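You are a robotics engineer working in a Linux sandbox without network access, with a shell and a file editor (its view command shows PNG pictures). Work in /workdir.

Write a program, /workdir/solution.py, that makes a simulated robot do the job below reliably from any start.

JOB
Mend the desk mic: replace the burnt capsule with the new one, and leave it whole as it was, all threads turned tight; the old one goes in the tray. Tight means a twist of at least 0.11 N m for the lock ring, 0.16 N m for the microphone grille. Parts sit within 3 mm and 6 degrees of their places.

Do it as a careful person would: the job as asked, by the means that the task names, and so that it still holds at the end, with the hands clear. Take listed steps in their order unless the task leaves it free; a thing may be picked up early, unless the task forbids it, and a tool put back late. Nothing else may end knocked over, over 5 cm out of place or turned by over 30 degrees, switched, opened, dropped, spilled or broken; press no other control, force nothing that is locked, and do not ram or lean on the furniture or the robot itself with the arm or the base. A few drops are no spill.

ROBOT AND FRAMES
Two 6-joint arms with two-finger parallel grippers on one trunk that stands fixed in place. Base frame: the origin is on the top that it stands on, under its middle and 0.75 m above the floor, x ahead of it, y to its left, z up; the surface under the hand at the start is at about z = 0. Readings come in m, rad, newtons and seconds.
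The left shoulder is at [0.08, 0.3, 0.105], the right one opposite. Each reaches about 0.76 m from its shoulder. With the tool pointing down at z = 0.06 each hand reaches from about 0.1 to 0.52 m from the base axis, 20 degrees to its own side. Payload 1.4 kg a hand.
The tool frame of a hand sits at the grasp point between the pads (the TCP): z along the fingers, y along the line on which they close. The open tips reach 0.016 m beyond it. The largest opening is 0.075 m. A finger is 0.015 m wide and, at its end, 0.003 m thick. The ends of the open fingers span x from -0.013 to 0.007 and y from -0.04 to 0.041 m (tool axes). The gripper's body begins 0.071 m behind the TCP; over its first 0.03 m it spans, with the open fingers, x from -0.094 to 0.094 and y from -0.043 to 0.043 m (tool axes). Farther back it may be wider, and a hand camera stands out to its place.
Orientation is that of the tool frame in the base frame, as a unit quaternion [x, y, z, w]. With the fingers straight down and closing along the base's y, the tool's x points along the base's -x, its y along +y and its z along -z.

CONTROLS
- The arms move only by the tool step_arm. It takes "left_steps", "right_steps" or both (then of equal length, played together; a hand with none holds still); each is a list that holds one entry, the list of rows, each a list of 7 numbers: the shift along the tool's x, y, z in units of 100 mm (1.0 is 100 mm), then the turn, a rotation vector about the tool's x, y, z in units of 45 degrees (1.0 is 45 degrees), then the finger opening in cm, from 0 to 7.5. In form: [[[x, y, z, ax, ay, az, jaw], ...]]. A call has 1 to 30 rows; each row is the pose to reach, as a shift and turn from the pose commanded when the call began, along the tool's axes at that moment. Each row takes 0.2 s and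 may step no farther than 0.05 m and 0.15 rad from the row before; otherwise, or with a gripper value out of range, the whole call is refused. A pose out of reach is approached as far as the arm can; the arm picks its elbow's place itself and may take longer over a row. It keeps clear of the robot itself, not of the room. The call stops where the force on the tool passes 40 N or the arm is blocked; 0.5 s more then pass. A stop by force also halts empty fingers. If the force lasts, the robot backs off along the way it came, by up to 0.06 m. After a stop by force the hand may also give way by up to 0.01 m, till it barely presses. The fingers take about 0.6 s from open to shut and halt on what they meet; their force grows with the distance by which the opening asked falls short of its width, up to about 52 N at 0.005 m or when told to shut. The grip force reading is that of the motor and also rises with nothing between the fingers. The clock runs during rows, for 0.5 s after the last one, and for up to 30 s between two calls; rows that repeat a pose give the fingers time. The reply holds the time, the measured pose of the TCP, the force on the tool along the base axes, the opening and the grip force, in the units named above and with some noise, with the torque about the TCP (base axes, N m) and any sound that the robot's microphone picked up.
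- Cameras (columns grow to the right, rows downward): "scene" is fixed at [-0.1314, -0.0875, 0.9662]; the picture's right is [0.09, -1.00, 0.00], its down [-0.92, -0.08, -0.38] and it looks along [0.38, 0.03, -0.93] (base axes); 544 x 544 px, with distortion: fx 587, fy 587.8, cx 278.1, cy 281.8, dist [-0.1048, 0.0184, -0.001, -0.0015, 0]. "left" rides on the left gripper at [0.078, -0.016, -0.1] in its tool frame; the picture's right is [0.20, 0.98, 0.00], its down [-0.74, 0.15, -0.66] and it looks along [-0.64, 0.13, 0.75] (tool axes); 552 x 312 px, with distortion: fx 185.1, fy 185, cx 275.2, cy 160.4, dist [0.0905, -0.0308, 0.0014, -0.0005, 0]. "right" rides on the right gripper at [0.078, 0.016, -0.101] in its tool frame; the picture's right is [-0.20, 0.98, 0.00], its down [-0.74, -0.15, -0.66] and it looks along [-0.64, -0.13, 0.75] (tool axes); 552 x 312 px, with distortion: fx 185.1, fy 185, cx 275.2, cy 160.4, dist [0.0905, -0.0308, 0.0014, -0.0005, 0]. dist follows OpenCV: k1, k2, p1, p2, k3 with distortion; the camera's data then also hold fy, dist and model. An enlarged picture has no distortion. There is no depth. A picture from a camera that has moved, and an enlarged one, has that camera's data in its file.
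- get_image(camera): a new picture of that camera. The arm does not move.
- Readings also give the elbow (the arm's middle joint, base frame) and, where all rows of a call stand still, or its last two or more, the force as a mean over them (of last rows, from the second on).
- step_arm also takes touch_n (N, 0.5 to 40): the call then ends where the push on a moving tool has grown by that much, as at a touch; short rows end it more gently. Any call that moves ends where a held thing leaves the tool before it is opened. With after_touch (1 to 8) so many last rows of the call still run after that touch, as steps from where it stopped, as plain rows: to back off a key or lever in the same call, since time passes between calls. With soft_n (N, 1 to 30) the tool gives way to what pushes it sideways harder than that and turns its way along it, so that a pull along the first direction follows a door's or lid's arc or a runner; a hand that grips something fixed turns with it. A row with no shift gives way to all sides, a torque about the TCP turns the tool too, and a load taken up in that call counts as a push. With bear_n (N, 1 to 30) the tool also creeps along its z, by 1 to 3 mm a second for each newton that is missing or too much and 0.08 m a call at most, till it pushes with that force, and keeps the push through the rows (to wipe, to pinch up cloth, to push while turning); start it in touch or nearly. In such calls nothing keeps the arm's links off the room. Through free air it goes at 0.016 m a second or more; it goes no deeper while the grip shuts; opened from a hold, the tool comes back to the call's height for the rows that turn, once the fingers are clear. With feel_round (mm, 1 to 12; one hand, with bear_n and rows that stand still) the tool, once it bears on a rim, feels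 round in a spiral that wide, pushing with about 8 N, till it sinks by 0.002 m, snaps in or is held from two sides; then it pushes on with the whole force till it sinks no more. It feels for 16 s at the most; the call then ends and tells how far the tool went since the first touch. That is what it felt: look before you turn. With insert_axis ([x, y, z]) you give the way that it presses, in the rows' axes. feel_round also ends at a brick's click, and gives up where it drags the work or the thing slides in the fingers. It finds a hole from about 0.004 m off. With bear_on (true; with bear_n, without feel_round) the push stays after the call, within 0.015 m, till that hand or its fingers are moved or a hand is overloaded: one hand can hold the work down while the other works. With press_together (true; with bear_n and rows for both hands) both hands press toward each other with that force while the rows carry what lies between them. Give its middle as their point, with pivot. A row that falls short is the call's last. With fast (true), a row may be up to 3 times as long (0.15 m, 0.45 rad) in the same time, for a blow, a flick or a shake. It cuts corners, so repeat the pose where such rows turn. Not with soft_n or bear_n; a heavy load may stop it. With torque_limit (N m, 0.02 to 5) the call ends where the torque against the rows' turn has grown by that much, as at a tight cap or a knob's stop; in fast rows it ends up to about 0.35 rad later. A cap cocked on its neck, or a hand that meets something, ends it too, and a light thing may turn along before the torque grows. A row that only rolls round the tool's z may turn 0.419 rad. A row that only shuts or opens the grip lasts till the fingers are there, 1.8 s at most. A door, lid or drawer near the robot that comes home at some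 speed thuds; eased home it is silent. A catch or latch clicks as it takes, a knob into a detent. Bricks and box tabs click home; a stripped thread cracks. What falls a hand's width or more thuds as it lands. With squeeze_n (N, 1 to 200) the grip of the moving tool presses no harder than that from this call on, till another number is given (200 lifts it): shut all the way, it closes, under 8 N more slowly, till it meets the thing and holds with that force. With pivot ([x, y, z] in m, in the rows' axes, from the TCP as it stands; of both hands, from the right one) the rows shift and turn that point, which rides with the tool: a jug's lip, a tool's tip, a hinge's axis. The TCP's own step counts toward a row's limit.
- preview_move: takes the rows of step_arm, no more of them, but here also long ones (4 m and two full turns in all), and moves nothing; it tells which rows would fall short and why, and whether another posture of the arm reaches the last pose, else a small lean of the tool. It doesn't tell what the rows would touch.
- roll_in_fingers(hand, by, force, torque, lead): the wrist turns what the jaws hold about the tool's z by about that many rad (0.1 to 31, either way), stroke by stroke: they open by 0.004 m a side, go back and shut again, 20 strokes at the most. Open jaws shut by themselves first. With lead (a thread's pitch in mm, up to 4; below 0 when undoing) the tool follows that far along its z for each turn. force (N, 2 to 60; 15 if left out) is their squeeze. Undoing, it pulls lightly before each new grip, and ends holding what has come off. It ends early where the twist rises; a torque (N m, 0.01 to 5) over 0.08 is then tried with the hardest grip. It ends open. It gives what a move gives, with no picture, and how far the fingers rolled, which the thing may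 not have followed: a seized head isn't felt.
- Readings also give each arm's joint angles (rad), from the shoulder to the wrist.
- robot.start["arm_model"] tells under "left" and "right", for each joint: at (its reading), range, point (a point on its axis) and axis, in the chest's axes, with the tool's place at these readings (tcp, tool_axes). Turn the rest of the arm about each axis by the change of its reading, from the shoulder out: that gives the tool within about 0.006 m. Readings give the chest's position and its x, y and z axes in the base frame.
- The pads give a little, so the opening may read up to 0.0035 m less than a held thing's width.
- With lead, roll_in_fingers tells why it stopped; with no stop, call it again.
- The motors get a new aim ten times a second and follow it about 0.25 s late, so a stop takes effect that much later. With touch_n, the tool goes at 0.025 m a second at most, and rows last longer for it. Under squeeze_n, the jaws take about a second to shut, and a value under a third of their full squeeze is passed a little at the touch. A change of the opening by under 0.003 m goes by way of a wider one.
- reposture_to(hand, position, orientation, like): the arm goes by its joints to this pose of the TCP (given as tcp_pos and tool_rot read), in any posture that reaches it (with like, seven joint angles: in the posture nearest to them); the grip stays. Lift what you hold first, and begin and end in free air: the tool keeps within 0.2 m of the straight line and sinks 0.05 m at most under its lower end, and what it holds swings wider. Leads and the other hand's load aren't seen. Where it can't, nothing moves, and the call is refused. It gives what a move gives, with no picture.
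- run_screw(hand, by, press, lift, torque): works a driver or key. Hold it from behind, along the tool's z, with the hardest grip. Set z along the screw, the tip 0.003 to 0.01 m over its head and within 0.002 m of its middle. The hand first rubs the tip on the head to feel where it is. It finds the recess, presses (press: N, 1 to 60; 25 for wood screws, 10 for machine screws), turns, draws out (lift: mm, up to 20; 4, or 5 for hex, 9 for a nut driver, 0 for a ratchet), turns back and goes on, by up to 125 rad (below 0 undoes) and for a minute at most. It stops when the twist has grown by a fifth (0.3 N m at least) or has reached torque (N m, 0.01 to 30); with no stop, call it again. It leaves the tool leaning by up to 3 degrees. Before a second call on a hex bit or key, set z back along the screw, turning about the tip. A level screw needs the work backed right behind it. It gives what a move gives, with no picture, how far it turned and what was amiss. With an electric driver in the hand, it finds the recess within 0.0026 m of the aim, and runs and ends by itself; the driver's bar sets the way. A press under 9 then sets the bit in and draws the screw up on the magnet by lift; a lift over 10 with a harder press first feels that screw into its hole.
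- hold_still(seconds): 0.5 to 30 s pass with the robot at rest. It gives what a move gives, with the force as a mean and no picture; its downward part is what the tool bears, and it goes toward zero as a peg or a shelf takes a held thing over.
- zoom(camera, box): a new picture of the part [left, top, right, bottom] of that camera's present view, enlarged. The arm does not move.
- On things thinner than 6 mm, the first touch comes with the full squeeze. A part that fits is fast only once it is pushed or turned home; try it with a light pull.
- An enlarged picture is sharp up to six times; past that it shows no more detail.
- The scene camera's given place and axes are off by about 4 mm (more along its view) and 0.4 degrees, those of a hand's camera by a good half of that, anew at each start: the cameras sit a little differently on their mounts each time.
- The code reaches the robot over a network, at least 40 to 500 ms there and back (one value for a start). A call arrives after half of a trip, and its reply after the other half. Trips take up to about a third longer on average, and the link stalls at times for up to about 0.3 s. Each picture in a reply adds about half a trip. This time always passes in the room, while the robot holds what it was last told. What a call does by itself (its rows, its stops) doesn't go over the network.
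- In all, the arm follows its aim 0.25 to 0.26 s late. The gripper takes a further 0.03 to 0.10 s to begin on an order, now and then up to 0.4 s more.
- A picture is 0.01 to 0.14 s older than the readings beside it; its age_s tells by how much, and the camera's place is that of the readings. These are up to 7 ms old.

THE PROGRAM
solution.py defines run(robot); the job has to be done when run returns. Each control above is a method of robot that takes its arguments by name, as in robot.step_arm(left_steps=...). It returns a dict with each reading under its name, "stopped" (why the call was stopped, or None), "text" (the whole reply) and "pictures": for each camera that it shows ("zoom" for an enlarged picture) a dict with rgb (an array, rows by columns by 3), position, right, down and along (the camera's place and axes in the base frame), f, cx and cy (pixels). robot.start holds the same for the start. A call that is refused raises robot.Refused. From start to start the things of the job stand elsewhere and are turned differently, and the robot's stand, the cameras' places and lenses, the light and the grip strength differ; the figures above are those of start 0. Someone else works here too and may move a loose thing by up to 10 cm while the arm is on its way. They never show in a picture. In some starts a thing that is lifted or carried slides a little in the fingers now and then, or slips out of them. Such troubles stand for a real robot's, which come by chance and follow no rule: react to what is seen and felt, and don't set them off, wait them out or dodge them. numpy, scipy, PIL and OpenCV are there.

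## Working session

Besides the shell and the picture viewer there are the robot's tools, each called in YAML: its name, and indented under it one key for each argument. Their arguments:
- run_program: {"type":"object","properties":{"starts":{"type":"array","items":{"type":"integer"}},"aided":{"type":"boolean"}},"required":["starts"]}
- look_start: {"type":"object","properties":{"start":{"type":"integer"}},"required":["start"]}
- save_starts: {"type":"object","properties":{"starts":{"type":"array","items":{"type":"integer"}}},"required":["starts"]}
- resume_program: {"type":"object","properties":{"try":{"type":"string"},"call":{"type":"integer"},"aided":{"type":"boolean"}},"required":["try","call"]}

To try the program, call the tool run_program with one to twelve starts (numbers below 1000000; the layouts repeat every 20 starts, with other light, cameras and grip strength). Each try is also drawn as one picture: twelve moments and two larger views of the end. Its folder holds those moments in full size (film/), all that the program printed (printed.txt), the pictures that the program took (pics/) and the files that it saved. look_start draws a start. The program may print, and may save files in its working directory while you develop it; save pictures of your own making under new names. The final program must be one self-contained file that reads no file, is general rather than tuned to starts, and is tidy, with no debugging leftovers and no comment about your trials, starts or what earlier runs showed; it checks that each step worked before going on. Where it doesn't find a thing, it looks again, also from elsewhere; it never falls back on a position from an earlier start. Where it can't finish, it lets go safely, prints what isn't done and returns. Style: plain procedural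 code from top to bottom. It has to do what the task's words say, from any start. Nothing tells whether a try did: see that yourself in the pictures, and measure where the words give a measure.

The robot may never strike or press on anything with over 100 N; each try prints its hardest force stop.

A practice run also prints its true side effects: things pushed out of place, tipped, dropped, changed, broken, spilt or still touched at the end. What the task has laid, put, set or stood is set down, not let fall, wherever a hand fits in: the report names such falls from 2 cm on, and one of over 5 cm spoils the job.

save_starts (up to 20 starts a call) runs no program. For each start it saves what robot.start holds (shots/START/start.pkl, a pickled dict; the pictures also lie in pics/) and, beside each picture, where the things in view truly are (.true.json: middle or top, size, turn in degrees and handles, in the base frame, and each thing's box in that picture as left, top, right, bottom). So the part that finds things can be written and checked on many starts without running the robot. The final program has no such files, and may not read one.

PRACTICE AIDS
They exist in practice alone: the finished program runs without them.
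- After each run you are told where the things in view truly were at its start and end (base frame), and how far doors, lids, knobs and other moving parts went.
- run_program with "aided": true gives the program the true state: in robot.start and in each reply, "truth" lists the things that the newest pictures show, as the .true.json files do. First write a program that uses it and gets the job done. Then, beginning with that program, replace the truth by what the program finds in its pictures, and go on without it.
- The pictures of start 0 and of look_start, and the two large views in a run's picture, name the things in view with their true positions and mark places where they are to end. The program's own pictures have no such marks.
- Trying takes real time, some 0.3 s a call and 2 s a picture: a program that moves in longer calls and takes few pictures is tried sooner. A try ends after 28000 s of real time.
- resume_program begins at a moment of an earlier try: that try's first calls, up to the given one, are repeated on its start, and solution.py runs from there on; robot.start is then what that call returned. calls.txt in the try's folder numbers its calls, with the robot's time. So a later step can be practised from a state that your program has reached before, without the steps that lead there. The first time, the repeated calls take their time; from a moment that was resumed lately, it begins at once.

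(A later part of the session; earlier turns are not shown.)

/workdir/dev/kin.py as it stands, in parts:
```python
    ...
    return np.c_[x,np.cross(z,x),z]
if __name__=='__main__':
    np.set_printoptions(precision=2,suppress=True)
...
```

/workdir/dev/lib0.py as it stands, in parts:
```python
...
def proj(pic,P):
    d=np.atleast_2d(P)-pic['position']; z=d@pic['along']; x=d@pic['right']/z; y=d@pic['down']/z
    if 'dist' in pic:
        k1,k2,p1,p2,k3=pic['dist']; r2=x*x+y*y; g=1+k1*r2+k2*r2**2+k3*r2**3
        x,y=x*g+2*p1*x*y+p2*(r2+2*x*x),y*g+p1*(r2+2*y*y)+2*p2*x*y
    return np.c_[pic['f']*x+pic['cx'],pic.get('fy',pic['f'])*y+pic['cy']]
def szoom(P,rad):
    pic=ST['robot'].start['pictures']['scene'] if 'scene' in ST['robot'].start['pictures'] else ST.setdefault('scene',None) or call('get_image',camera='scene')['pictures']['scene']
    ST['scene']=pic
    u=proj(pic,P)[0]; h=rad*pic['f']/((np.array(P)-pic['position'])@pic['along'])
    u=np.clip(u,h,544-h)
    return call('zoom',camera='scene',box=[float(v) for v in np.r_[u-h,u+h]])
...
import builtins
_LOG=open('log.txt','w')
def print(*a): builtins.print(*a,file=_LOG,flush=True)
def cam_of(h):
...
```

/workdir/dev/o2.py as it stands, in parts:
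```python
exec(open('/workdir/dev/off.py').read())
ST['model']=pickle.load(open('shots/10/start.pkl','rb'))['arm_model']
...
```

View /workdir/dev/t.png

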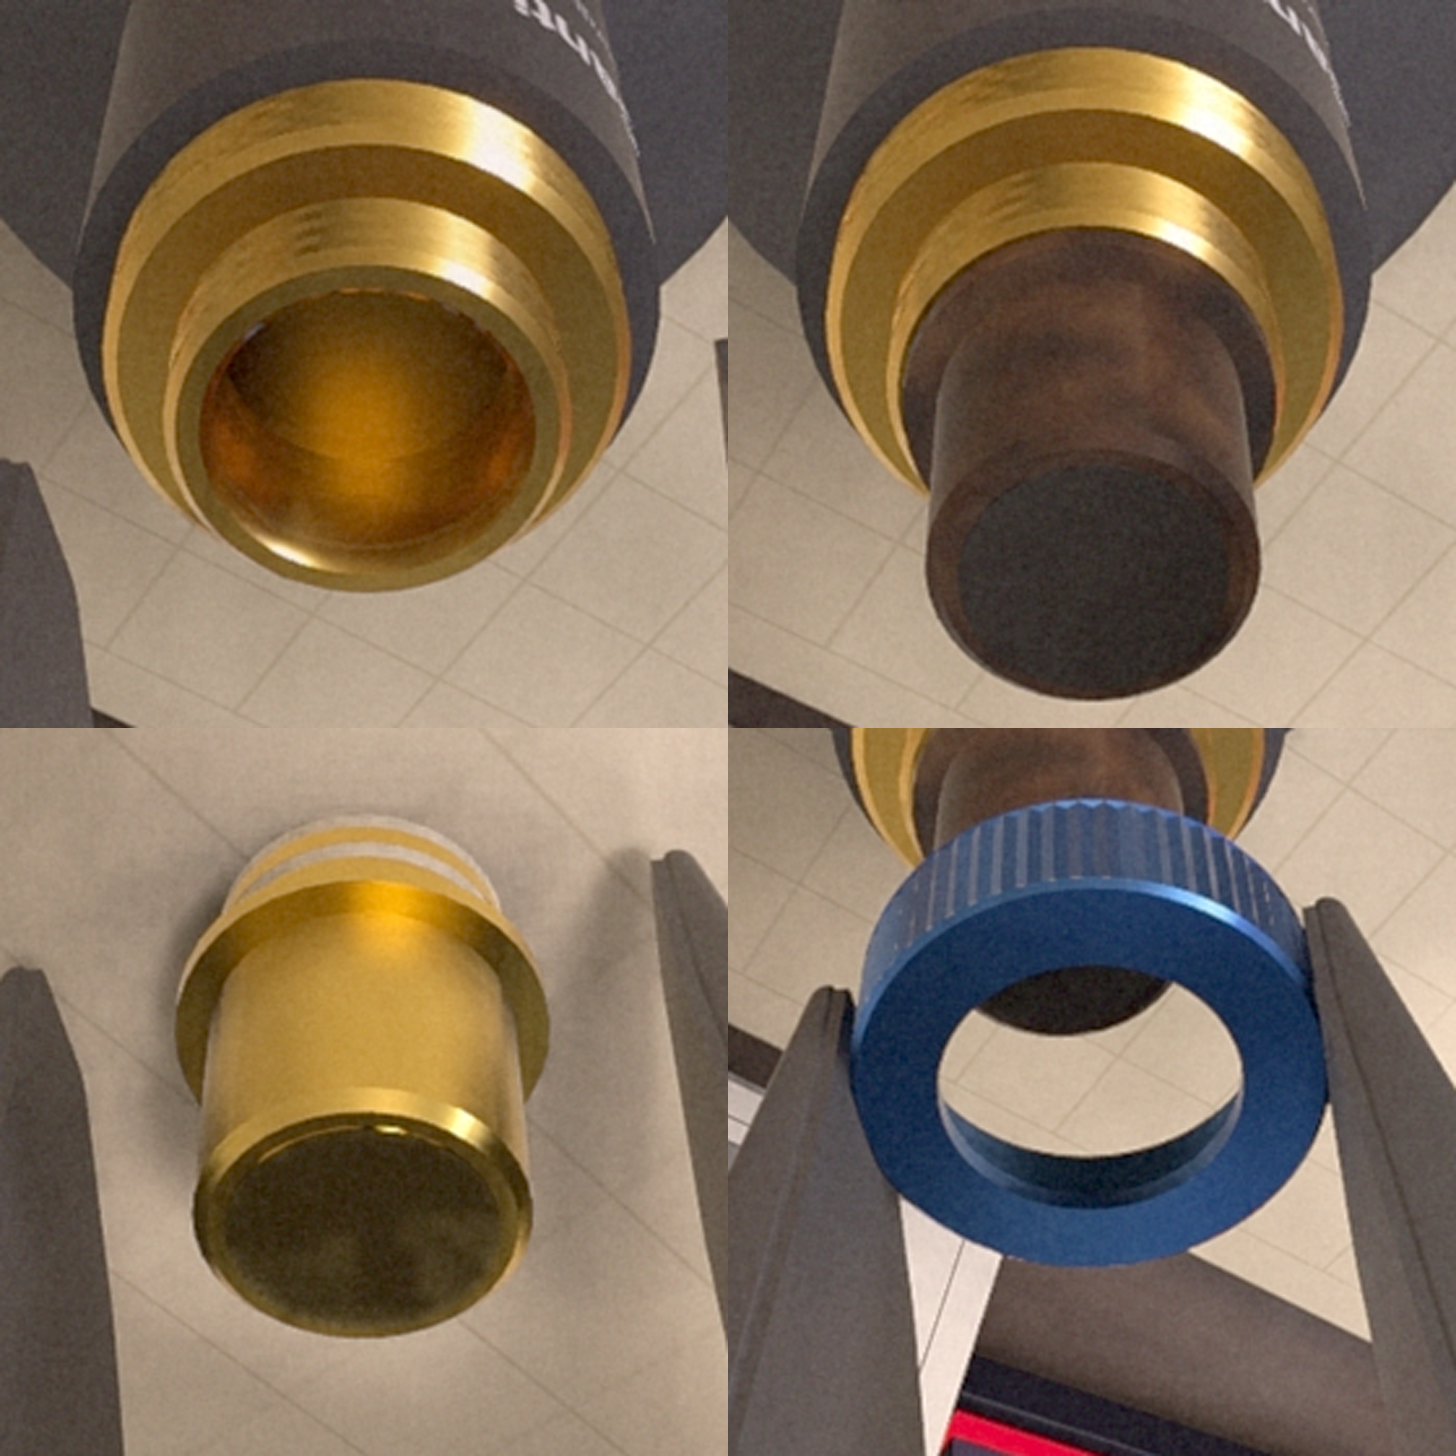

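```bash
cd /workdir; cat > dev/fit1.py <<'EOF'
def unit(v):
    return v/np.linalg.norm(v)
def arc(r,h,fr,n=3):
    return [(r-fr+fr*np.cos(t),h-fr+fr*np.sin(t),0) for t in np.linspace(0,np.pi/2,n+1)]
def shape(*pts):
    return np.array(pts,float)*[1e-3,1e-3,1]
def outline(body,eye,step):
    prof,o,a=body['prof'][:,:2],body['o'],body['a']
    c=eye-o; ch=c@a; e1=c-ch*a; rho=np.linalg.norm(e1); e1=e1/rho; e2=np.cross(a,e1)
    seg=np.diff(prof,axis=0); L=np.linalg.norm(seg,axis=1); nr,nh=seg[:,1]/L,-seg[:,0]/L
    out=[]
    for i in range(len(seg)):
        if nr[i]>1e-6:
            ct=(nr[i]*prof[i,0]+nh[i]*(prof[i,1]-ch))/(nr[i]*rho)
            if abs(ct)<1:
                n=max(1,int(L[i]/step)); t=(np.arange(n)+.5)/n
                q=prof[i]+t[:,None]*seg[i]
                for s in(1,-1):
                    st=s*np.sqrt(1-ct*ct)
                    out.append(np.c_[q[:,0]*ct,q[:,0]*st,q[:,1],np.tile([seg[i,0]*ct,seg[i,0]*st,seg[i,1]]/L[i],(n,1)),i+t])
        if i==0: continue
        r,h=prof[i]; n=int(2*np.pi*r/step)+1; th=(np.arange(n)+.5)*2*np.pi/n; ct,st=np.cos(th),np.sin(th)
        f0=nr[i-1]*(r-rho*ct)+nh[i-1]*(h-ch)<0; f1=nr[i]*(r-rho*ct)+nh[i]*(h-ch)<0
        convex=seg[i-1,0]*seg[i,1]-seg[i-1,1]*seg[i,0]>1e-12
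        k=((f0!=f1)&convex)|(f0&f1&(body['prof'][i,2]>0))
        out.append(np.c_[r*ct,r*st,h+0*ct,-st,ct,0*ct,i+0*ct][k])
    out=np.vstack(out); B=np.array([e1,e2,a])
    return o+out[:,:3]@B,out[:,3:6]@B,out[:,6]
def hidden(P,eye,bodies):
    d=eye-P; d/=np.linalg.norm(d,axis=1)[:,None]
    t=np.r_[0.0005:0.01:0.001,0.01:0.16:0.002]
    Q=P[:,None]+t[None,:,None]*d[:,None]
    hid=np.zeros(len(P),bool)
    for b in bodies:
        q=Q-b['o']; h=q@b['a']; r=np.sqrt(np.maximum((q*q).sum(-1)-h*h,0))
        pr=b['prof']; hh=np.maximum.accumulate(pr[:,1])+np.arange(len(pr))*1e-8
        R=np.interp(h,hh,pr[:,0],left=0,right=0)
        hid|=((r<R-0.0003)&(h>hh[0]+0.0002)&(h<hh[-1]-0.0002)).any(1)
    return hid
def edges(pic,bodies,others=(),mask=None,step=0.0012):
    eye=pic['position']
    parts=[outline(b,eye,step) for b in bodies]
    P,T,S=[np.concatenate([p[i] for p in parts]) for i in range(3)]
    W=np.concatenate([np.full(len(p[0]),i) for i,p in enumerate(parts)])
    u=proj(pic,P); t=proj(pic,P+T*1e-4)-u; t/=np.linalg.norm(t,axis=1)[:,None]+1e-12
    n=np.c_[t[:,1],-t[:,0]]
    H,Wd=pic['rgb'].shape[:2]
    k=(u[:,0]>3)&(u[:,0]<Wd-4)&(u[:,1]>3)&(u[:,1]<H-4)
    k[k]=~hidden(P[k],eye,list(bodies)+list(others))
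    if mask is not None: k[k]=mask[u[k,1].astype(int),u[k,0].astype(int)]==0
    return P[k],u[k],n[k],S[k],W[k]
def feat(rgb,sig=0.8):
    f=np.log(cv2.GaussianBlur(rgb.astype(np.float32),(0,0),sig)+25)
    m=f.mean(2,keepdims=True)
    return (m*0.6+(f-m)*1.5).astype(np.float32)
def nearest(F,u,n,R):
    s=np.arange(-R-1,R+1.01,0.5)
    X=(u[:,None]+s[None,:,None]*n[:,None]).astype(np.float32)
    t=np.c_[-n[:,1],n[:,0]].astype(np.float32)[:,None]
    V=sum(cv2.remap(F,X[...,0]+k*t[...,0],X[...,1]+k*t[...,1],cv2.INTER_LINEAR,borderMode=cv2.BORDER_REPLICATE) for k in(-1.5,0,1.5))/3
    s,G=s[2:-2],np.linalg.norm(V[:,4:]-V[:,:-4],axis=2)
    pk=np.zeros_like(G); pk[:,1:-1]=np.where((G[:,1:-1]>=G[:,:-2])&(G[:,1:-1]>G[:,2:]),G[:,1:-1],0)
    j=np.clip((pk*np.exp(-.5*(s/R)**2)).argmax(1),1,len(s)-2); i=np.arange(len(j))
    g0,g1,g2=G[i,j-1],G[i,j],G[i,j+1]
    return s[j]+.5*np.clip(.5*(g0-g2)/np.minimum(g0-2*g1+g2,-1e-6),-1,1),np.clip(pk[i,j]/0.25,0,1)**2
def moved(bodies,x,c):
    R=Rot.from_rotvec(x[3:]).as_matrix()
    return [dict(b,o=c+R@(b['o']-c)+x[:3],a=R@b['a']) for b in bodies]
def fit(pic,bodies,others=(),mask=None,ranges=(12,8,5,3,2,2),sp=0.01,sa=0.1,dbg=None):
    F=feat(pic['rgb'])
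    tot=np.zeros(6); prior=np.diag(np.r_[[1/sp**2]*3,[1/sa**2]*3])
    for R in ranges:
        P,u,n,S,W=edges(pic,bodies,others,mask)
        c=P.mean(0)
        d,w0=nearest(F,u,n,R)
        J=np.stack([((proj(pic,P+(e[:3]+np.cross(e[3:],P-c))*1e-5)-u)*n).sum(1)/1e-5 for e in np.eye(6)],1)
        x=np.zeros(6)
        for sc in np.geomspace(R,max(.6,R/5),6):
            w=w0/(1+((d-J@x)/sc)**2)**2/8
            A=J.T@(J*w[:,None])+prior
            x=np.linalg.solve(A,J.T@(w*d)-prior@tot)
        tot+=x; bodies=moved(bodies,x,c)
    res=d-J@x; good=(abs(res)<1.2)&(w0>.15)
    if dbg is not None: dbg.append(draw(pic,u+n*(J@x)[:,None],good))
    return bodies,good.mean(),np.sqrt(np.mean(res[good]**2))
def draw(pic,u,good=None,k=2):
    im=cv2.resize((255*(pic['rgb']/255.)**.7).astype(np.uint8),None,fx=k,fy=k,interpolation=cv2.INTER_CUBIC)
    for i,p in enumerate(u):
        cv2.circle(im,tuple(np.round((p+.5)*k-.5).astype(int)),1,(0,255,0) if good is None or good[i] else (255,0,0),-1)
    return im
def body(prof,o,a=(0,0,1.)):
    return dict(prof=prof,o=np.array(o,float),a=np.array(a,float))
def shift_search(pic,bodies,others=(),mask=None,R=40):
    P,u,n,S,W=edges(pic,bodies,others,mask,step=.002)
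    F=feat(pic['rgb'],1.5); gx,gy=cv2.Sobel(F,-1,1,0)/8,cv2.Sobel(F,-1,0,1)/8
    gx,gy=[cv2.copyMakeBorder(g,R,R,R,R,cv2.BORDER_CONSTANT) for g in(gx,gy)]
    acc=0
    for (x,y),(a,b) in zip(np.round(u).astype(int),n):
        acc=acc+np.minimum(np.linalg.norm(a*gx[y:y+2*R+1,x:x+2*R+1]+b*gy[y:y+2*R+1,x:x+2*R+1],axis=2),.06)
    y,x=np.unravel_index(acc.argmax(),acc.shape)
    z=(P.mean(0)-pic['position'])@pic['along']
    d=((x-R)*pic['right']+(y-R)*pic['down'])*z/pic['f']
    return [dict(b,o=b['o']+d) for b in bodies]
EOF
cat > dev/off.py <<'EOF'
import numpy as np, cv2, pickle, json, glob, builtins
from PIL import Image
src=open('/workdir/dev/lib0.py').read().replace("_LOG=open('log.txt','w')","").replace("def print(*a): builtins.print(*a,file=_LOG,flush=True)","")
exec(src); exec(open('/workdir/dev/fit1.py').read())
def load(f):
    p=json.load(open(f.replace('.png','.json'))); p={k:(np.array(v) if isinstance(v,list) else v) for k,v in p.items()}
    p['rgb']=np.array(Image.open(f).convert('RGB')); return p
def tile(ims,n,out='/workdir/dev/t.png'):
    w=max(i.shape[1] for i in ims); h=max(i.shape[0] for i in ims)
    W=np.zeros((h*((len(ims)+n-1)//n),w*n,3),np.uint8)
    for k,i in enumerate(ims): W[(k//n)*h:(k//n)*h+i.shape[0],(k%n)*w:(k%n)*w+i.shape[1]]=i
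    Image.fromarray(W).save(out)
def kload(run,k):
    r=pickle.load(open(glob.glob(f'/workdir/runs/{run:03d}_*')[0]+f'/k{k:02d}.pkl','rb')); pic=list(r['pictures'].values())[0]
    pic['state']=r['state']; pic['truth']=r.get('truth'); return pic
EOF
python3 - <<'EOF'
exec(open('/workdir/dev/off.py').read())
ims=[]
for run in (7,10,11,12,13):
    for f in sorted(glob.glob(f'/workdir/runs/{run:03d}_*/k*.pkl')):
        k=int(f[-6:-4]); p=kload(run,k)
        if p['rgb'].shape[0]!=315: continue
        im=cv2.resize(p['rgb'],None,fx=.36,fy=.36,interpolation=cv2.INTER_AREA); cv2.putText(im,f'{run}/{k}',(2,14),0,.5,(255,255,0),1); ims.append(im)
tile(ims,8)
EOF
```

```text
(no output)
```

View /workdir/dev/t.png

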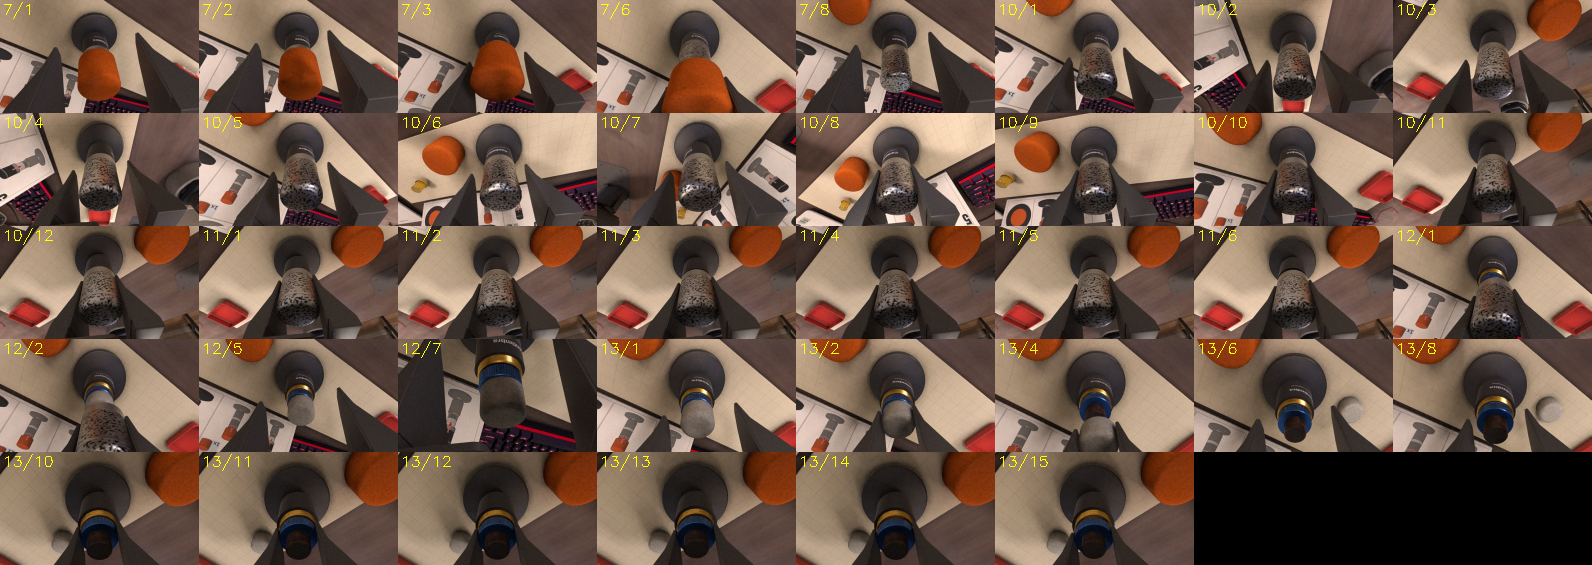

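```bash
cd /workdir; cat > dev/cal.py <<'EOF'
exec(open('/workdir/dev/off.py').read())
import sys
P0=dict(Hb=12,rB=22.5,hB=74,r1=19.6,h1=81,r2=15,h2=89,r3=14,r4=12.3,
 cp=10.7,cf=13.5,cfh=14,cb=10.5,cbh=33,cd=8.7,ct=34,
 rr=18,rh=11.3,rt=17.3,ri=11,rH=12,lr=17.3,lH=26,lf=5,gr=22.5,gH=62,gf=7,fr=29,fH=53,ff=8)
def shapes(p):
    g=type('P',(),p)
    return dict(
 base=shape((0,0,0),(46,0,0),*arc(46,g.Hb,2.5),(7.5,g.Hb,0),(7.5,23,0),(14,23,0),(g.rB,30,0),(g.rB,g.hB,1),(g.r1,g.hB,1),(g.r1,g.h1,1),(g.r2,g.h1,1),(g.r2,g.h2,0),(g.r3,90,1),(g.r4,90,1),(0,90,0)),
 cap=shape((0,0,0),(g.cp-1,0,0),(g.cp,1,0),(g.cp,12,0),(g.cf,12,0),(g.cf,g.cfh,1),(g.cb,g.cfh,0),(g.cb,g.cbh,0),(g.cb-1,g.ct,0),(g.cd,g.ct,1),(0,g.ct,0)),
 ring=shape((0,0,0),(g.rr,0,0),(g.rr,g.rh,0),(g.rt,g.rH,0),(g.ri,g.rH,1),(0,g.rH,0)),
 liner=shape((0,0,0),(g.lr,0,0),*arc(g.lr,g.lH,g.lf),(0,g.lH,0)),
 grille=shape((0,0,0),(g.gr,0,0),*arc(g.gr,g.gH,g.gf),(0,g.gH,0)),
 foam=shape((0,0,0),(g.fr,0,0),*arc(g.fr,g.fH,g.ff),(0,g.fH,0)))
HH=dict(base=0,cap=78,ring=83,liner=95,grille=74,foam=90)
M=np.array([.2365,-.0925,.008]); A=unit(np.array([-.018,.036,1]))
sets=[(7,k,['base','grille','foam'],M) for k in(1,2)]+[(r,k,['base','grille'],M) for r,k in((7,8),(10,1),(10,2),(10,3),(10,5),(10,6),(10,7))]
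sets+=[(r,k,['base','ring','liner'],M) for r,k in((12,5),(13,1))]+[(13,k,['base','ring','cap'],M) for k in(6,8)]+[(14,k,['base','cap'],M) for k in(7,8)]+[(14,k,['base'],M) for k in(16,17)]
sets+=[(14,k,['cap'],np.array([.263,-.303,.005])) for k in(19,21,23)]+[(14,6,['ring'],np.array([.212,.067,.006]))]
def build(p,names,o,a):
    S=shapes(p); return [body(S[n],o+a*(HH[n]/1000 if 'base' in names else 0),a) for n in names]
if __name__=='__main__':
    p=dict(P0); keys=list(p); pics=[kload(r,k) for r,k,_,_ in sets]; poses=[]
    for pic,(r,k,names,o) in zip(pics,sets):
        B=shift_search(pic,build(p,names,o,A),R=50); B,q,rms=fit(pic,B,sa=.03); poses.append((B[0]['o'],B[0]['a']))
    for it,R in enumerate((6,5,4,3,3,2,2,2)):
        n=len(keys); N=n+6*len(sets); AA=np.zeros((N,N)); bb=np.zeros(N); S0=shapes(p); dS=[{m:(v-S0[m])[:,:2]/.01 for m,v in shapes(p|{k:p[k]+.01}).items()} for k in keys]; ims=[]; cs=[]
        for i,(pic,(r,k,names,_)) in enumerate(zip(pics,sets)):
            o,a=poses[i]; B=build(p,names,o,a); P,u,nn,S,W=edges(pic,B); d,w0=nearest(feat(pic['rgb']),u,nn,R); c=P.mean(0); cs.append(c)
            e=P-o; e-=np.outer(e@a,a); e/=np.linalg.norm(e,axis=1)[:,None]
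            der=lambda v:((proj(pic,P+v*1e-5)-u)*nn).sum(1)/1e-5
            Jr,Jh=der(e),der(a); J=np.zeros((len(P),N))
            for j in range(n):
                for w,m in enumerate(names):
                    s=W==w; ix=np.arange(len(S0[m]))
                    J[s,j]=Jr[s]*np.interp(S[s],ix,dS[j][m][:,0])+Jh[s]*np.interp(S[s],ix,dS[j][m][:,1])
            J[:,n+6*i:n+6*i+6]=np.stack([der(x[:3]+np.cross(x[3:],P-c)) for x in np.eye(6)],1)
            w=w0/(1+(d/(R/2.5))**2)**2/8
            AA+=J.T@(J*w[:,None]); bb+=J.T@(w*d)
            sl=slice(n+6*i+3,n+6*i+6); AA[sl,sl]+=np.eye(3)/.02**2; bb[sl]+=np.cross(a,A)/.02**2
            good=(abs(d)<1.2)&(w0>.15)
            if it==7: print(r,k,names,o*1000,a,round(good.mean(),2),np.sqrt(np.mean(d[good]**2)).round(2)); ims.append(draw(pic,u,good)[:,250:850])
        sig=np.array([.1 if k in('cf','ct','rr','rH') else .3 if k in('gH','fH','lH','fr','gr','hB') else 1.5 for k in keys])
        AA[:n,:n]+=np.diag(1/sig**2); bb[:n]+=np.array([P0[k]-p[k] for k in keys])/sig**2
        x=np.linalg.solve(AA,bb)
        for j,k in enumerate(keys): p[k]+=x[j]
        for i in range(len(sets)):
            b=moved([body(None,*poses[i])],x[n+6*i:n+6*i+6],cs[i])[0]; poses[i]=(b['o'],b['a'])
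    sd=np.sqrt(np.diag(np.linalg.inv(AA)))
    print({k:(round(float(v),2),round(float(s),2)) for (k,v),s in zip(p.items(),sd)}); pickle.dump(p,open('dev/dims.pkl','wb'))
    tile([ims[i] for i in(0,3,10,12,14,16,18,20)],4)
EOF
python3 dev/cal.py
```

```text
7 1 ['base', 'grille', 'foam'] [235.3028 -92.0324   6.1915] [-0.0132  0.04    0.9991] 0.89 0.4
7 2 ['base', 'grille', 'foam'] [234.9896 -93.0347   6.627 ] [-0.0122  0.0416  0.9991] 0.9 0.39
7 8 ['base', 'grille'] [235.1429 -91.6434   6.2197] [-0.0184  0.0355  0.9992] 0.88 0.44
10 1 ['base', 'grille'] [234.6167 -90.7075   7.0831] [-0.0184  0.0357  0.9992] 0.9 0.43
10 2 ['base', 'grille'] [235.9616 -91.229    8.6907] [-0.026   0.0307  0.9992] 0.92 0.49
10 3 ['base', 'grille'] [238.2997 -90.9076   8.1915] [-0.0239  0.0267  0.9994] 0.8 0.51
10 5 ['base', 'grille'] [233.8248 -91.2915   7.501 ] [-0.0169  0.0368  0.9992] 0.9 0.45
10 6 ['base', 'grille'] [234.0299 -89.5894   5.462 ] [-0.0134  0.0386  0.9992] 0.9 0.41
10 7 ['base', 'grille'] [234.3086 -87.5862   4.6109] [-0.0107  0.0363  0.9993] 0.92 0.44
12 5 ['base', 'ring', 'liner'] [233.995  -93.5292   6.9298] [-0.0152  0.0432  0.9989] 0.8 0.51
13 1 ['base', 'ring', 'liner'] [234.1689 -93.8149   7.7274] [-0.0182  0.0448  0.9988] 0.74 0.51
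13 6 ['base', 'ring', 'cap'] [236.1535 -93.9092   7.0269] [-0.0199  0.0362  0.9991] 0.85 0.46
13 8 ['base', 'ring', 'cap'] [233.8116 -92.2366   7.2479] [-0.0165  0.0364  0.9992] 0.82 0.48
14 7 ['base', 'cap'] [234.4471 -92.8071   7.2612] [-0.0186  0.0365  0.9992] 0.82 0.45
14 8 ['base', 'cap'] [234.4801 -92.6628   7.4715] [-0.0207  0.0353  0.9992] 0.73 0.53
14 16 ['base'] [234.5495 -92.3188   7.1411] [-0.0176  0.0364  0.9992] 0.83 0.41
14 17 ['base'] [234.8275 -92.1549   7.1027] [-0.0213  0.0344  0.9992] 0.81 0.46
14 19 ['cap'] [ 261.8866 -302.051     5.2365] [-0.0137  0.0483  0.9987] 0.74 0.56
14 21 ['cap'] [ 262.3067 -303.5347    6.438 ] [-0.0127  0.0307  0.9994] 0.72 0.5
14 23 ['cap'] [ 262.4917 -301.994     6.198 ] [-0.0124  0.0308  0.9995] 0.75 0.6
14 6 ['ring'] [212.8592  67.1646   8.3011] [-0.0215  0.0343  0.9992] 0.96 0.29
{'Hb': (11.23, 0.35), 'rB': (22.75, 0.06), 'hB': (73.78, 0.14), 'r1': (19.79, 0.07), 'h1': (80.77, 0.23), 'r2': (14.24, 0.11), 'h2': (88.38, 0.72), 'r3': (13.71, 0.07), 'r4': (12.0, 0.09), 'cp': (11.29, 0.16), 'cf': (13.62, 0.06), 'cfh': (12.76, 0.23), 'cb': (11.0, 0.08), 'cbh': (32.53, 0.28), 'cd': (8.96, 0.1), 'ct': (34.01, 0.09), 'rr': (18.02, 0.08), 'rh': (11.15, 0.36), 'rt': (17.3, 1.5), 'ri': (11.42, 0.09), 'rH': (12.01, 0.1), 'lr': (16.97, 0.2), 'lH': (26.11, 0.29), 'lf': (3.23, 0.84), 'gr': (22.4, 0.1), 'gH': (62.18, 0.26), 'gf': (6.28, 0.57), 'fr': (28.88, 0.15), 'fH': (53.17, 0.28), 'ff': (6.09, 0.77)}
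```

View /workdir/dev/t.png

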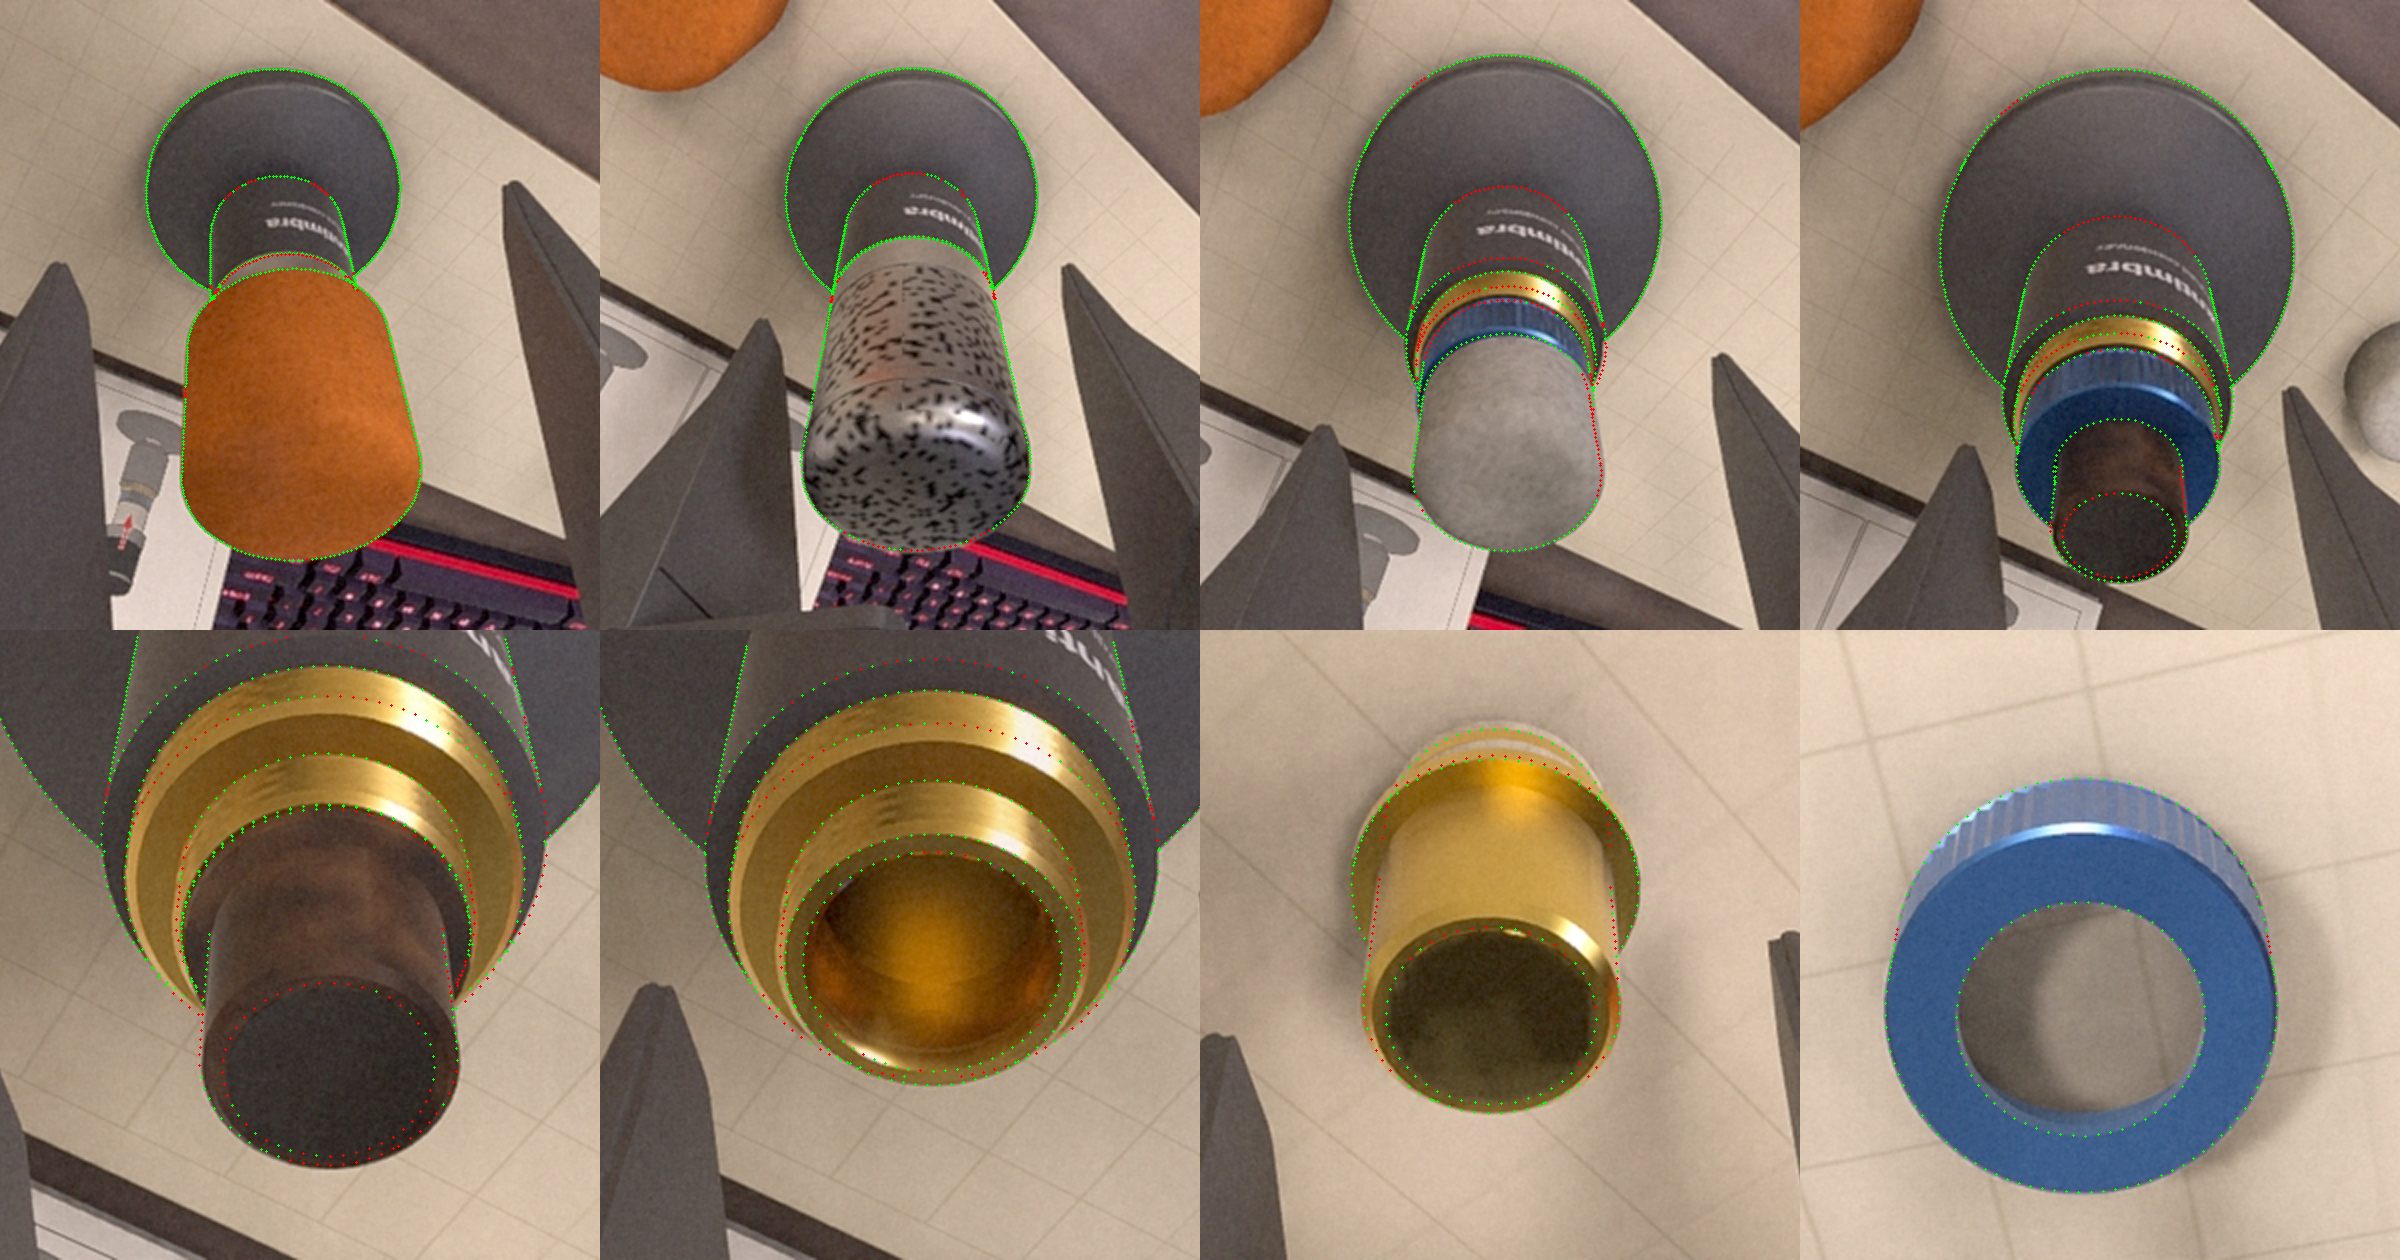

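```bash
cd /workdir; python3 - <<'EOF'
s=open('dev/cal.py').read()
s=s.replace("P0=dict(Hb=12,rB=22.5,hB=74,r1=19.6,h1=81,r2=15,h2=89,r3=14,r4=12.3,\n cp=10.7,cf=13.5,cfh=14,cb=10.5,cbh=33,cd=8.7,ct=34,\n rr=18,rh=11.3,rt=17.3,ri=11,rH=12,lr=17.3,lH=26,lf=5,gr=22.5,gH=62,gf=7,fr=29,fH=53,ff=8)",
"P0=dict(Hb=11.5,rB=22.6,hB=74,r1=19.7,h1=81,r1b=18.9,h1b=82,r2=14.4,h2=89,r3=13.7,r4=12,\n cp=11,cf=13.5,cfh=13.5,cb=11,cbh=33,cc=10,cd=9,ct=34,\n rr=18,rh=11.3,rt=17.2,ri=11.4,rH=12,lr=17.2,lH=26,lf=4,gr=22.5,gH=62,gf=6,fr=29,fH=53,ff=6)")
s=s.replace("(g.r1,g.h1,1),(g.r2,g.h1,1)","(g.r1,g.h1,0),(g.r1b,g.h1b,1),(g.r2,g.h1b,1)").replace("(g.cb-1,g.ct,0)","(g.cc,g.ct,1)").replace("(g.rt,g.rH,0)","(g.rt,g.rH,1)")
s=s.replace("tile([ims[i] for i in(0,3,10,12,14,16,18,20)],4)","tile([ims[i] for i in(10,12,14,16,18,20)],3)")
open('dev/cal.py','w').write(s)
EOF
python3 dev/cal.py
```

```text
7 1 ['base', 'grille', 'foam'] [235.3903 -91.9755   5.9451] [-0.0139  0.0394  0.9991] 0.9 0.41
7 2 ['base', 'grille', 'foam'] [235.0685 -92.9745   6.3845] [-0.0129  0.041   0.9991] 0.92 0.42
7 8 ['base', 'grille'] [235.055  -91.712    6.4404] [-0.0184  0.0363  0.9992] 0.91 0.47
10 1 ['base', 'grille'] [234.6237 -90.7006   6.9978] [-0.0181  0.0357  0.9992] 0.9 0.43
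10 2 ['base', 'grille'] [235.9599 -91.1795   8.5123] [-0.0259  0.0307  0.9992] 0.92 0.48
10 3 ['base', 'grille'] [238.2869 -90.8945   8.0653] [-0.0243  0.0267  0.9993] 0.84 0.54
10 5 ['base', 'grille'] [233.8327 -91.2856   7.42  ] [-0.0166  0.0368  0.9992] 0.91 0.46
10 6 ['base', 'grille'] [234.0547 -89.6001   5.3085] [-0.0132  0.0385  0.9992] 0.9 0.42
10 7 ['base', 'grille'] [234.3239 -87.6169   4.4598] [-0.0108  0.0362  0.9993] 0.91 0.44
12 5 ['base', 'ring', 'liner'] [234.0064 -93.5248   6.8104] [-0.0132  0.0446  0.9989] 0.81 0.53
13 1 ['base', 'ring', 'liner'] [234.1667 -93.8116   7.5884] [-0.0149  0.0462  0.9988] 0.74 0.52
13 6 ['base', 'ring', 'cap'] [236.1609 -93.8997   6.9091] [-0.0179  0.0369  0.9992] 0.82 0.47
13 8 ['base', 'ring', 'cap'] [233.8126 -92.233    7.1591] [-0.0151  0.0369  0.9992] 0.81 0.49
14 7 ['base', 'cap'] [234.4496 -92.7986   7.1592] [-0.018   0.0366  0.9992] 0.83 0.44
14 8 ['base', 'cap'] [234.4037 -92.6862   7.5155] [-0.02    0.035   0.9992] 0.75 0.49
14 16 ['base'] [234.5493 -92.3171   7.1271] [-0.0176  0.0365  0.9992] 0.89 0.4
14 17 ['base'] [234.7159 -92.2022   7.2543] [-0.0211  0.0344  0.9992] 0.89 0.45
14 19 ['cap'] [ 262.011  -302.1287    4.9976] [-0.0091  0.053   0.9986] 0.86 0.48
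14 21 ['cap'] [ 262.4253 -303.4055    6.0837] [-0.0092  0.0327  0.9994] 0.85 0.49
14 23 ['cap'] [ 262.5367 -301.9474    6.1723] [-0.011   0.0327  0.9994] 0.76 0.57
14 6 ['ring'] [212.7851  67.1869   8.4064] [-0.0168  0.0325  0.9993] 0.85 0.34
{'Hb': (11.3, 0.34), 'rB': (22.75, 0.06), 'hB': (73.78, 0.15), 'r1': (19.79, 0.08), 'h1': (80.36, 0.3), 'r1b': (18.55, 0.07), 'h1b': (81.98, 0.15), 'r2': (14.64, 0.08), 'h2': (88.25, 0.59), 'r3': (13.7, 0.07), 'r4': (11.98, 0.09), 'cp': (11.33, 0.14), 'cf': (13.63, 0.06), 'cfh': (12.61, 0.22), 'cb': (11.33, 0.08), 'cbh': (32.01, 0.32), 'cc': (10.03, 0.08), 'cd': (8.97, 0.09), 'ct': (34.01, 0.09), 'rr': (18.01, 0.08), 'rh': (11.06, 0.43), 'rt': (17.58, 0.11), 'ri': (11.43, 0.09), 'rH': (12.02, 0.09), 'lr': (17.04, 0.19), 'lH': (26.04, 0.29), 'lf': (3.28, 0.79), 'gr': (22.4, 0.1), 'gH': (62.15, 0.26), 'gf': (5.92, 0.57), 'fr': (28.84, 0.15), 'fH': (53.1, 0.28), 'ff': (5.24, 0.78)}
```

View /workdir/dev/t.png

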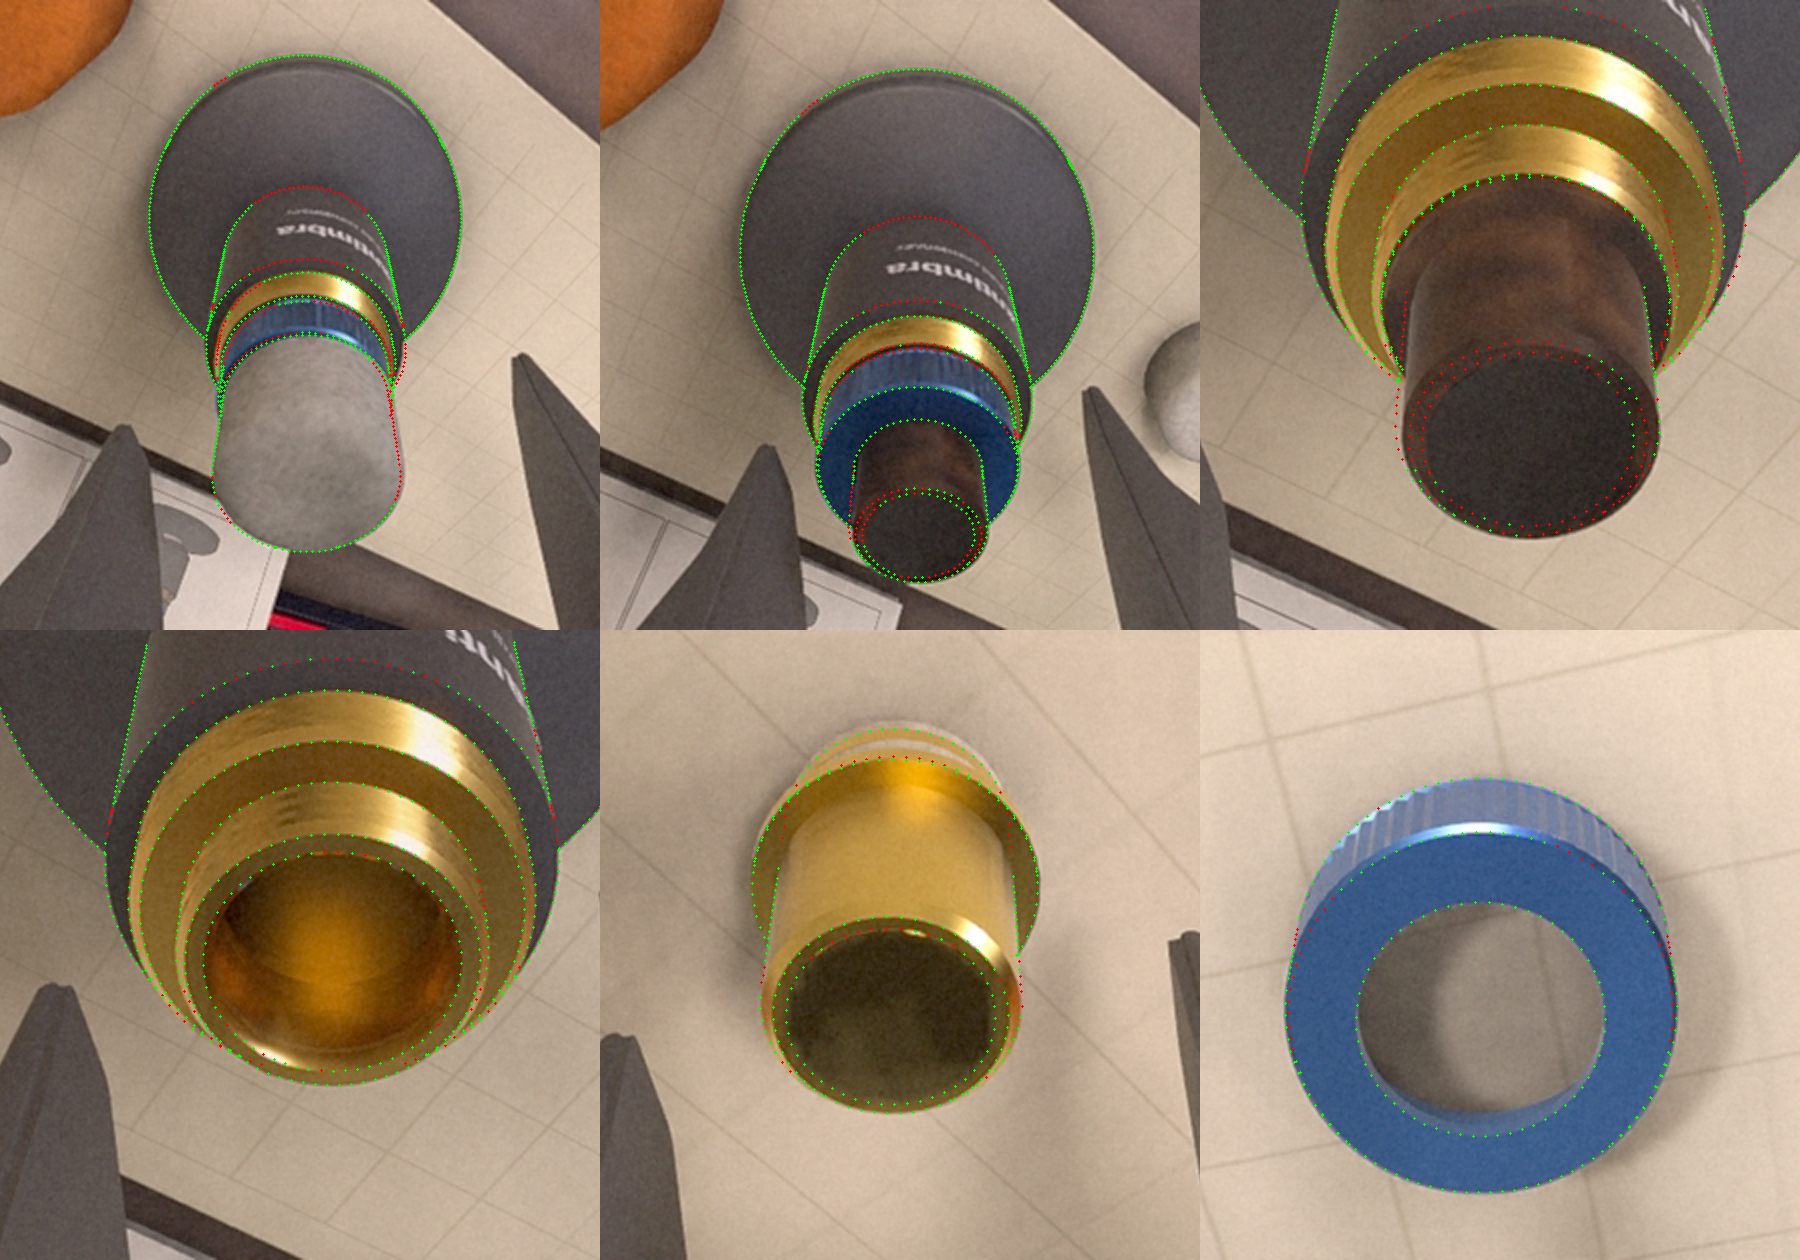

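```bash
cd /workdir; cat > dev/o3.py <<'EOF'
exec(open('/workdir/dev/off.py').read())
def tool(pic):
    s=pic['state']; return np.array(s['right_tcp_pos']),Rot.from_quat(s['right_tool_rot']).as_matrix()
def plane(pic,x=0.007,k=7):
    # picture laid on the tool's plane x=const: columns y -70..70, rows z 25..-60
    p,R=tool(pic); y,z=np.meshgrid(np.arange(-70,70,1/k),np.arange(25,-60,-1/k))
    P=np.c_[np.full(y.size,x),y.ravel()/1000+.0024,z.ravel()/1000]@R.T+p
    u=proj(pic,P).reshape(*y.shape,2).astype(np.float32)
    im=cv2.remap((255*(pic['rgb']/255.)**.55).astype(np.uint8),u[...,0],u[...,1],cv2.INTER_CUBIC)
    for yy in range(-70,70,10): cv2.line(im,((yy+70)*k,0),((yy+70)*k,8),(0,255,0)); cv2.putText(im,str(yy),((yy+70)*k-10,20),0,.4,(0,0,255))
    for zz in range(20,-60,-10): cv2.line(im,(0,(25-zz)*k),(8,(25-zz)*k),(0,255,0)); cv2.putText(im,str(zz),(10,(25-zz)*k+4),0,.4,(0,0,255))
    for yy in range(-70,70,10):
        for zz in range(20,-60,-10): cv2.circle(im,((yy+70)*k,(25-zz)*k),1,(0,255,0),-1)
    cv2.putText(im,str(pic['state']['right_width']),(400,50),0,.6,(0,0,255))
    return im
if __name__=='__main__':
    full=load('runs/014_start10/pics/265_right.png'); full['state']=kload(14,1)['state']
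    tile([plane(kload(10,6)),plane(full),plane(kload(10,7)),plane(kload(14,24))],2)
EOF
python3 dev/o3.py
```

```text
(no output)
```

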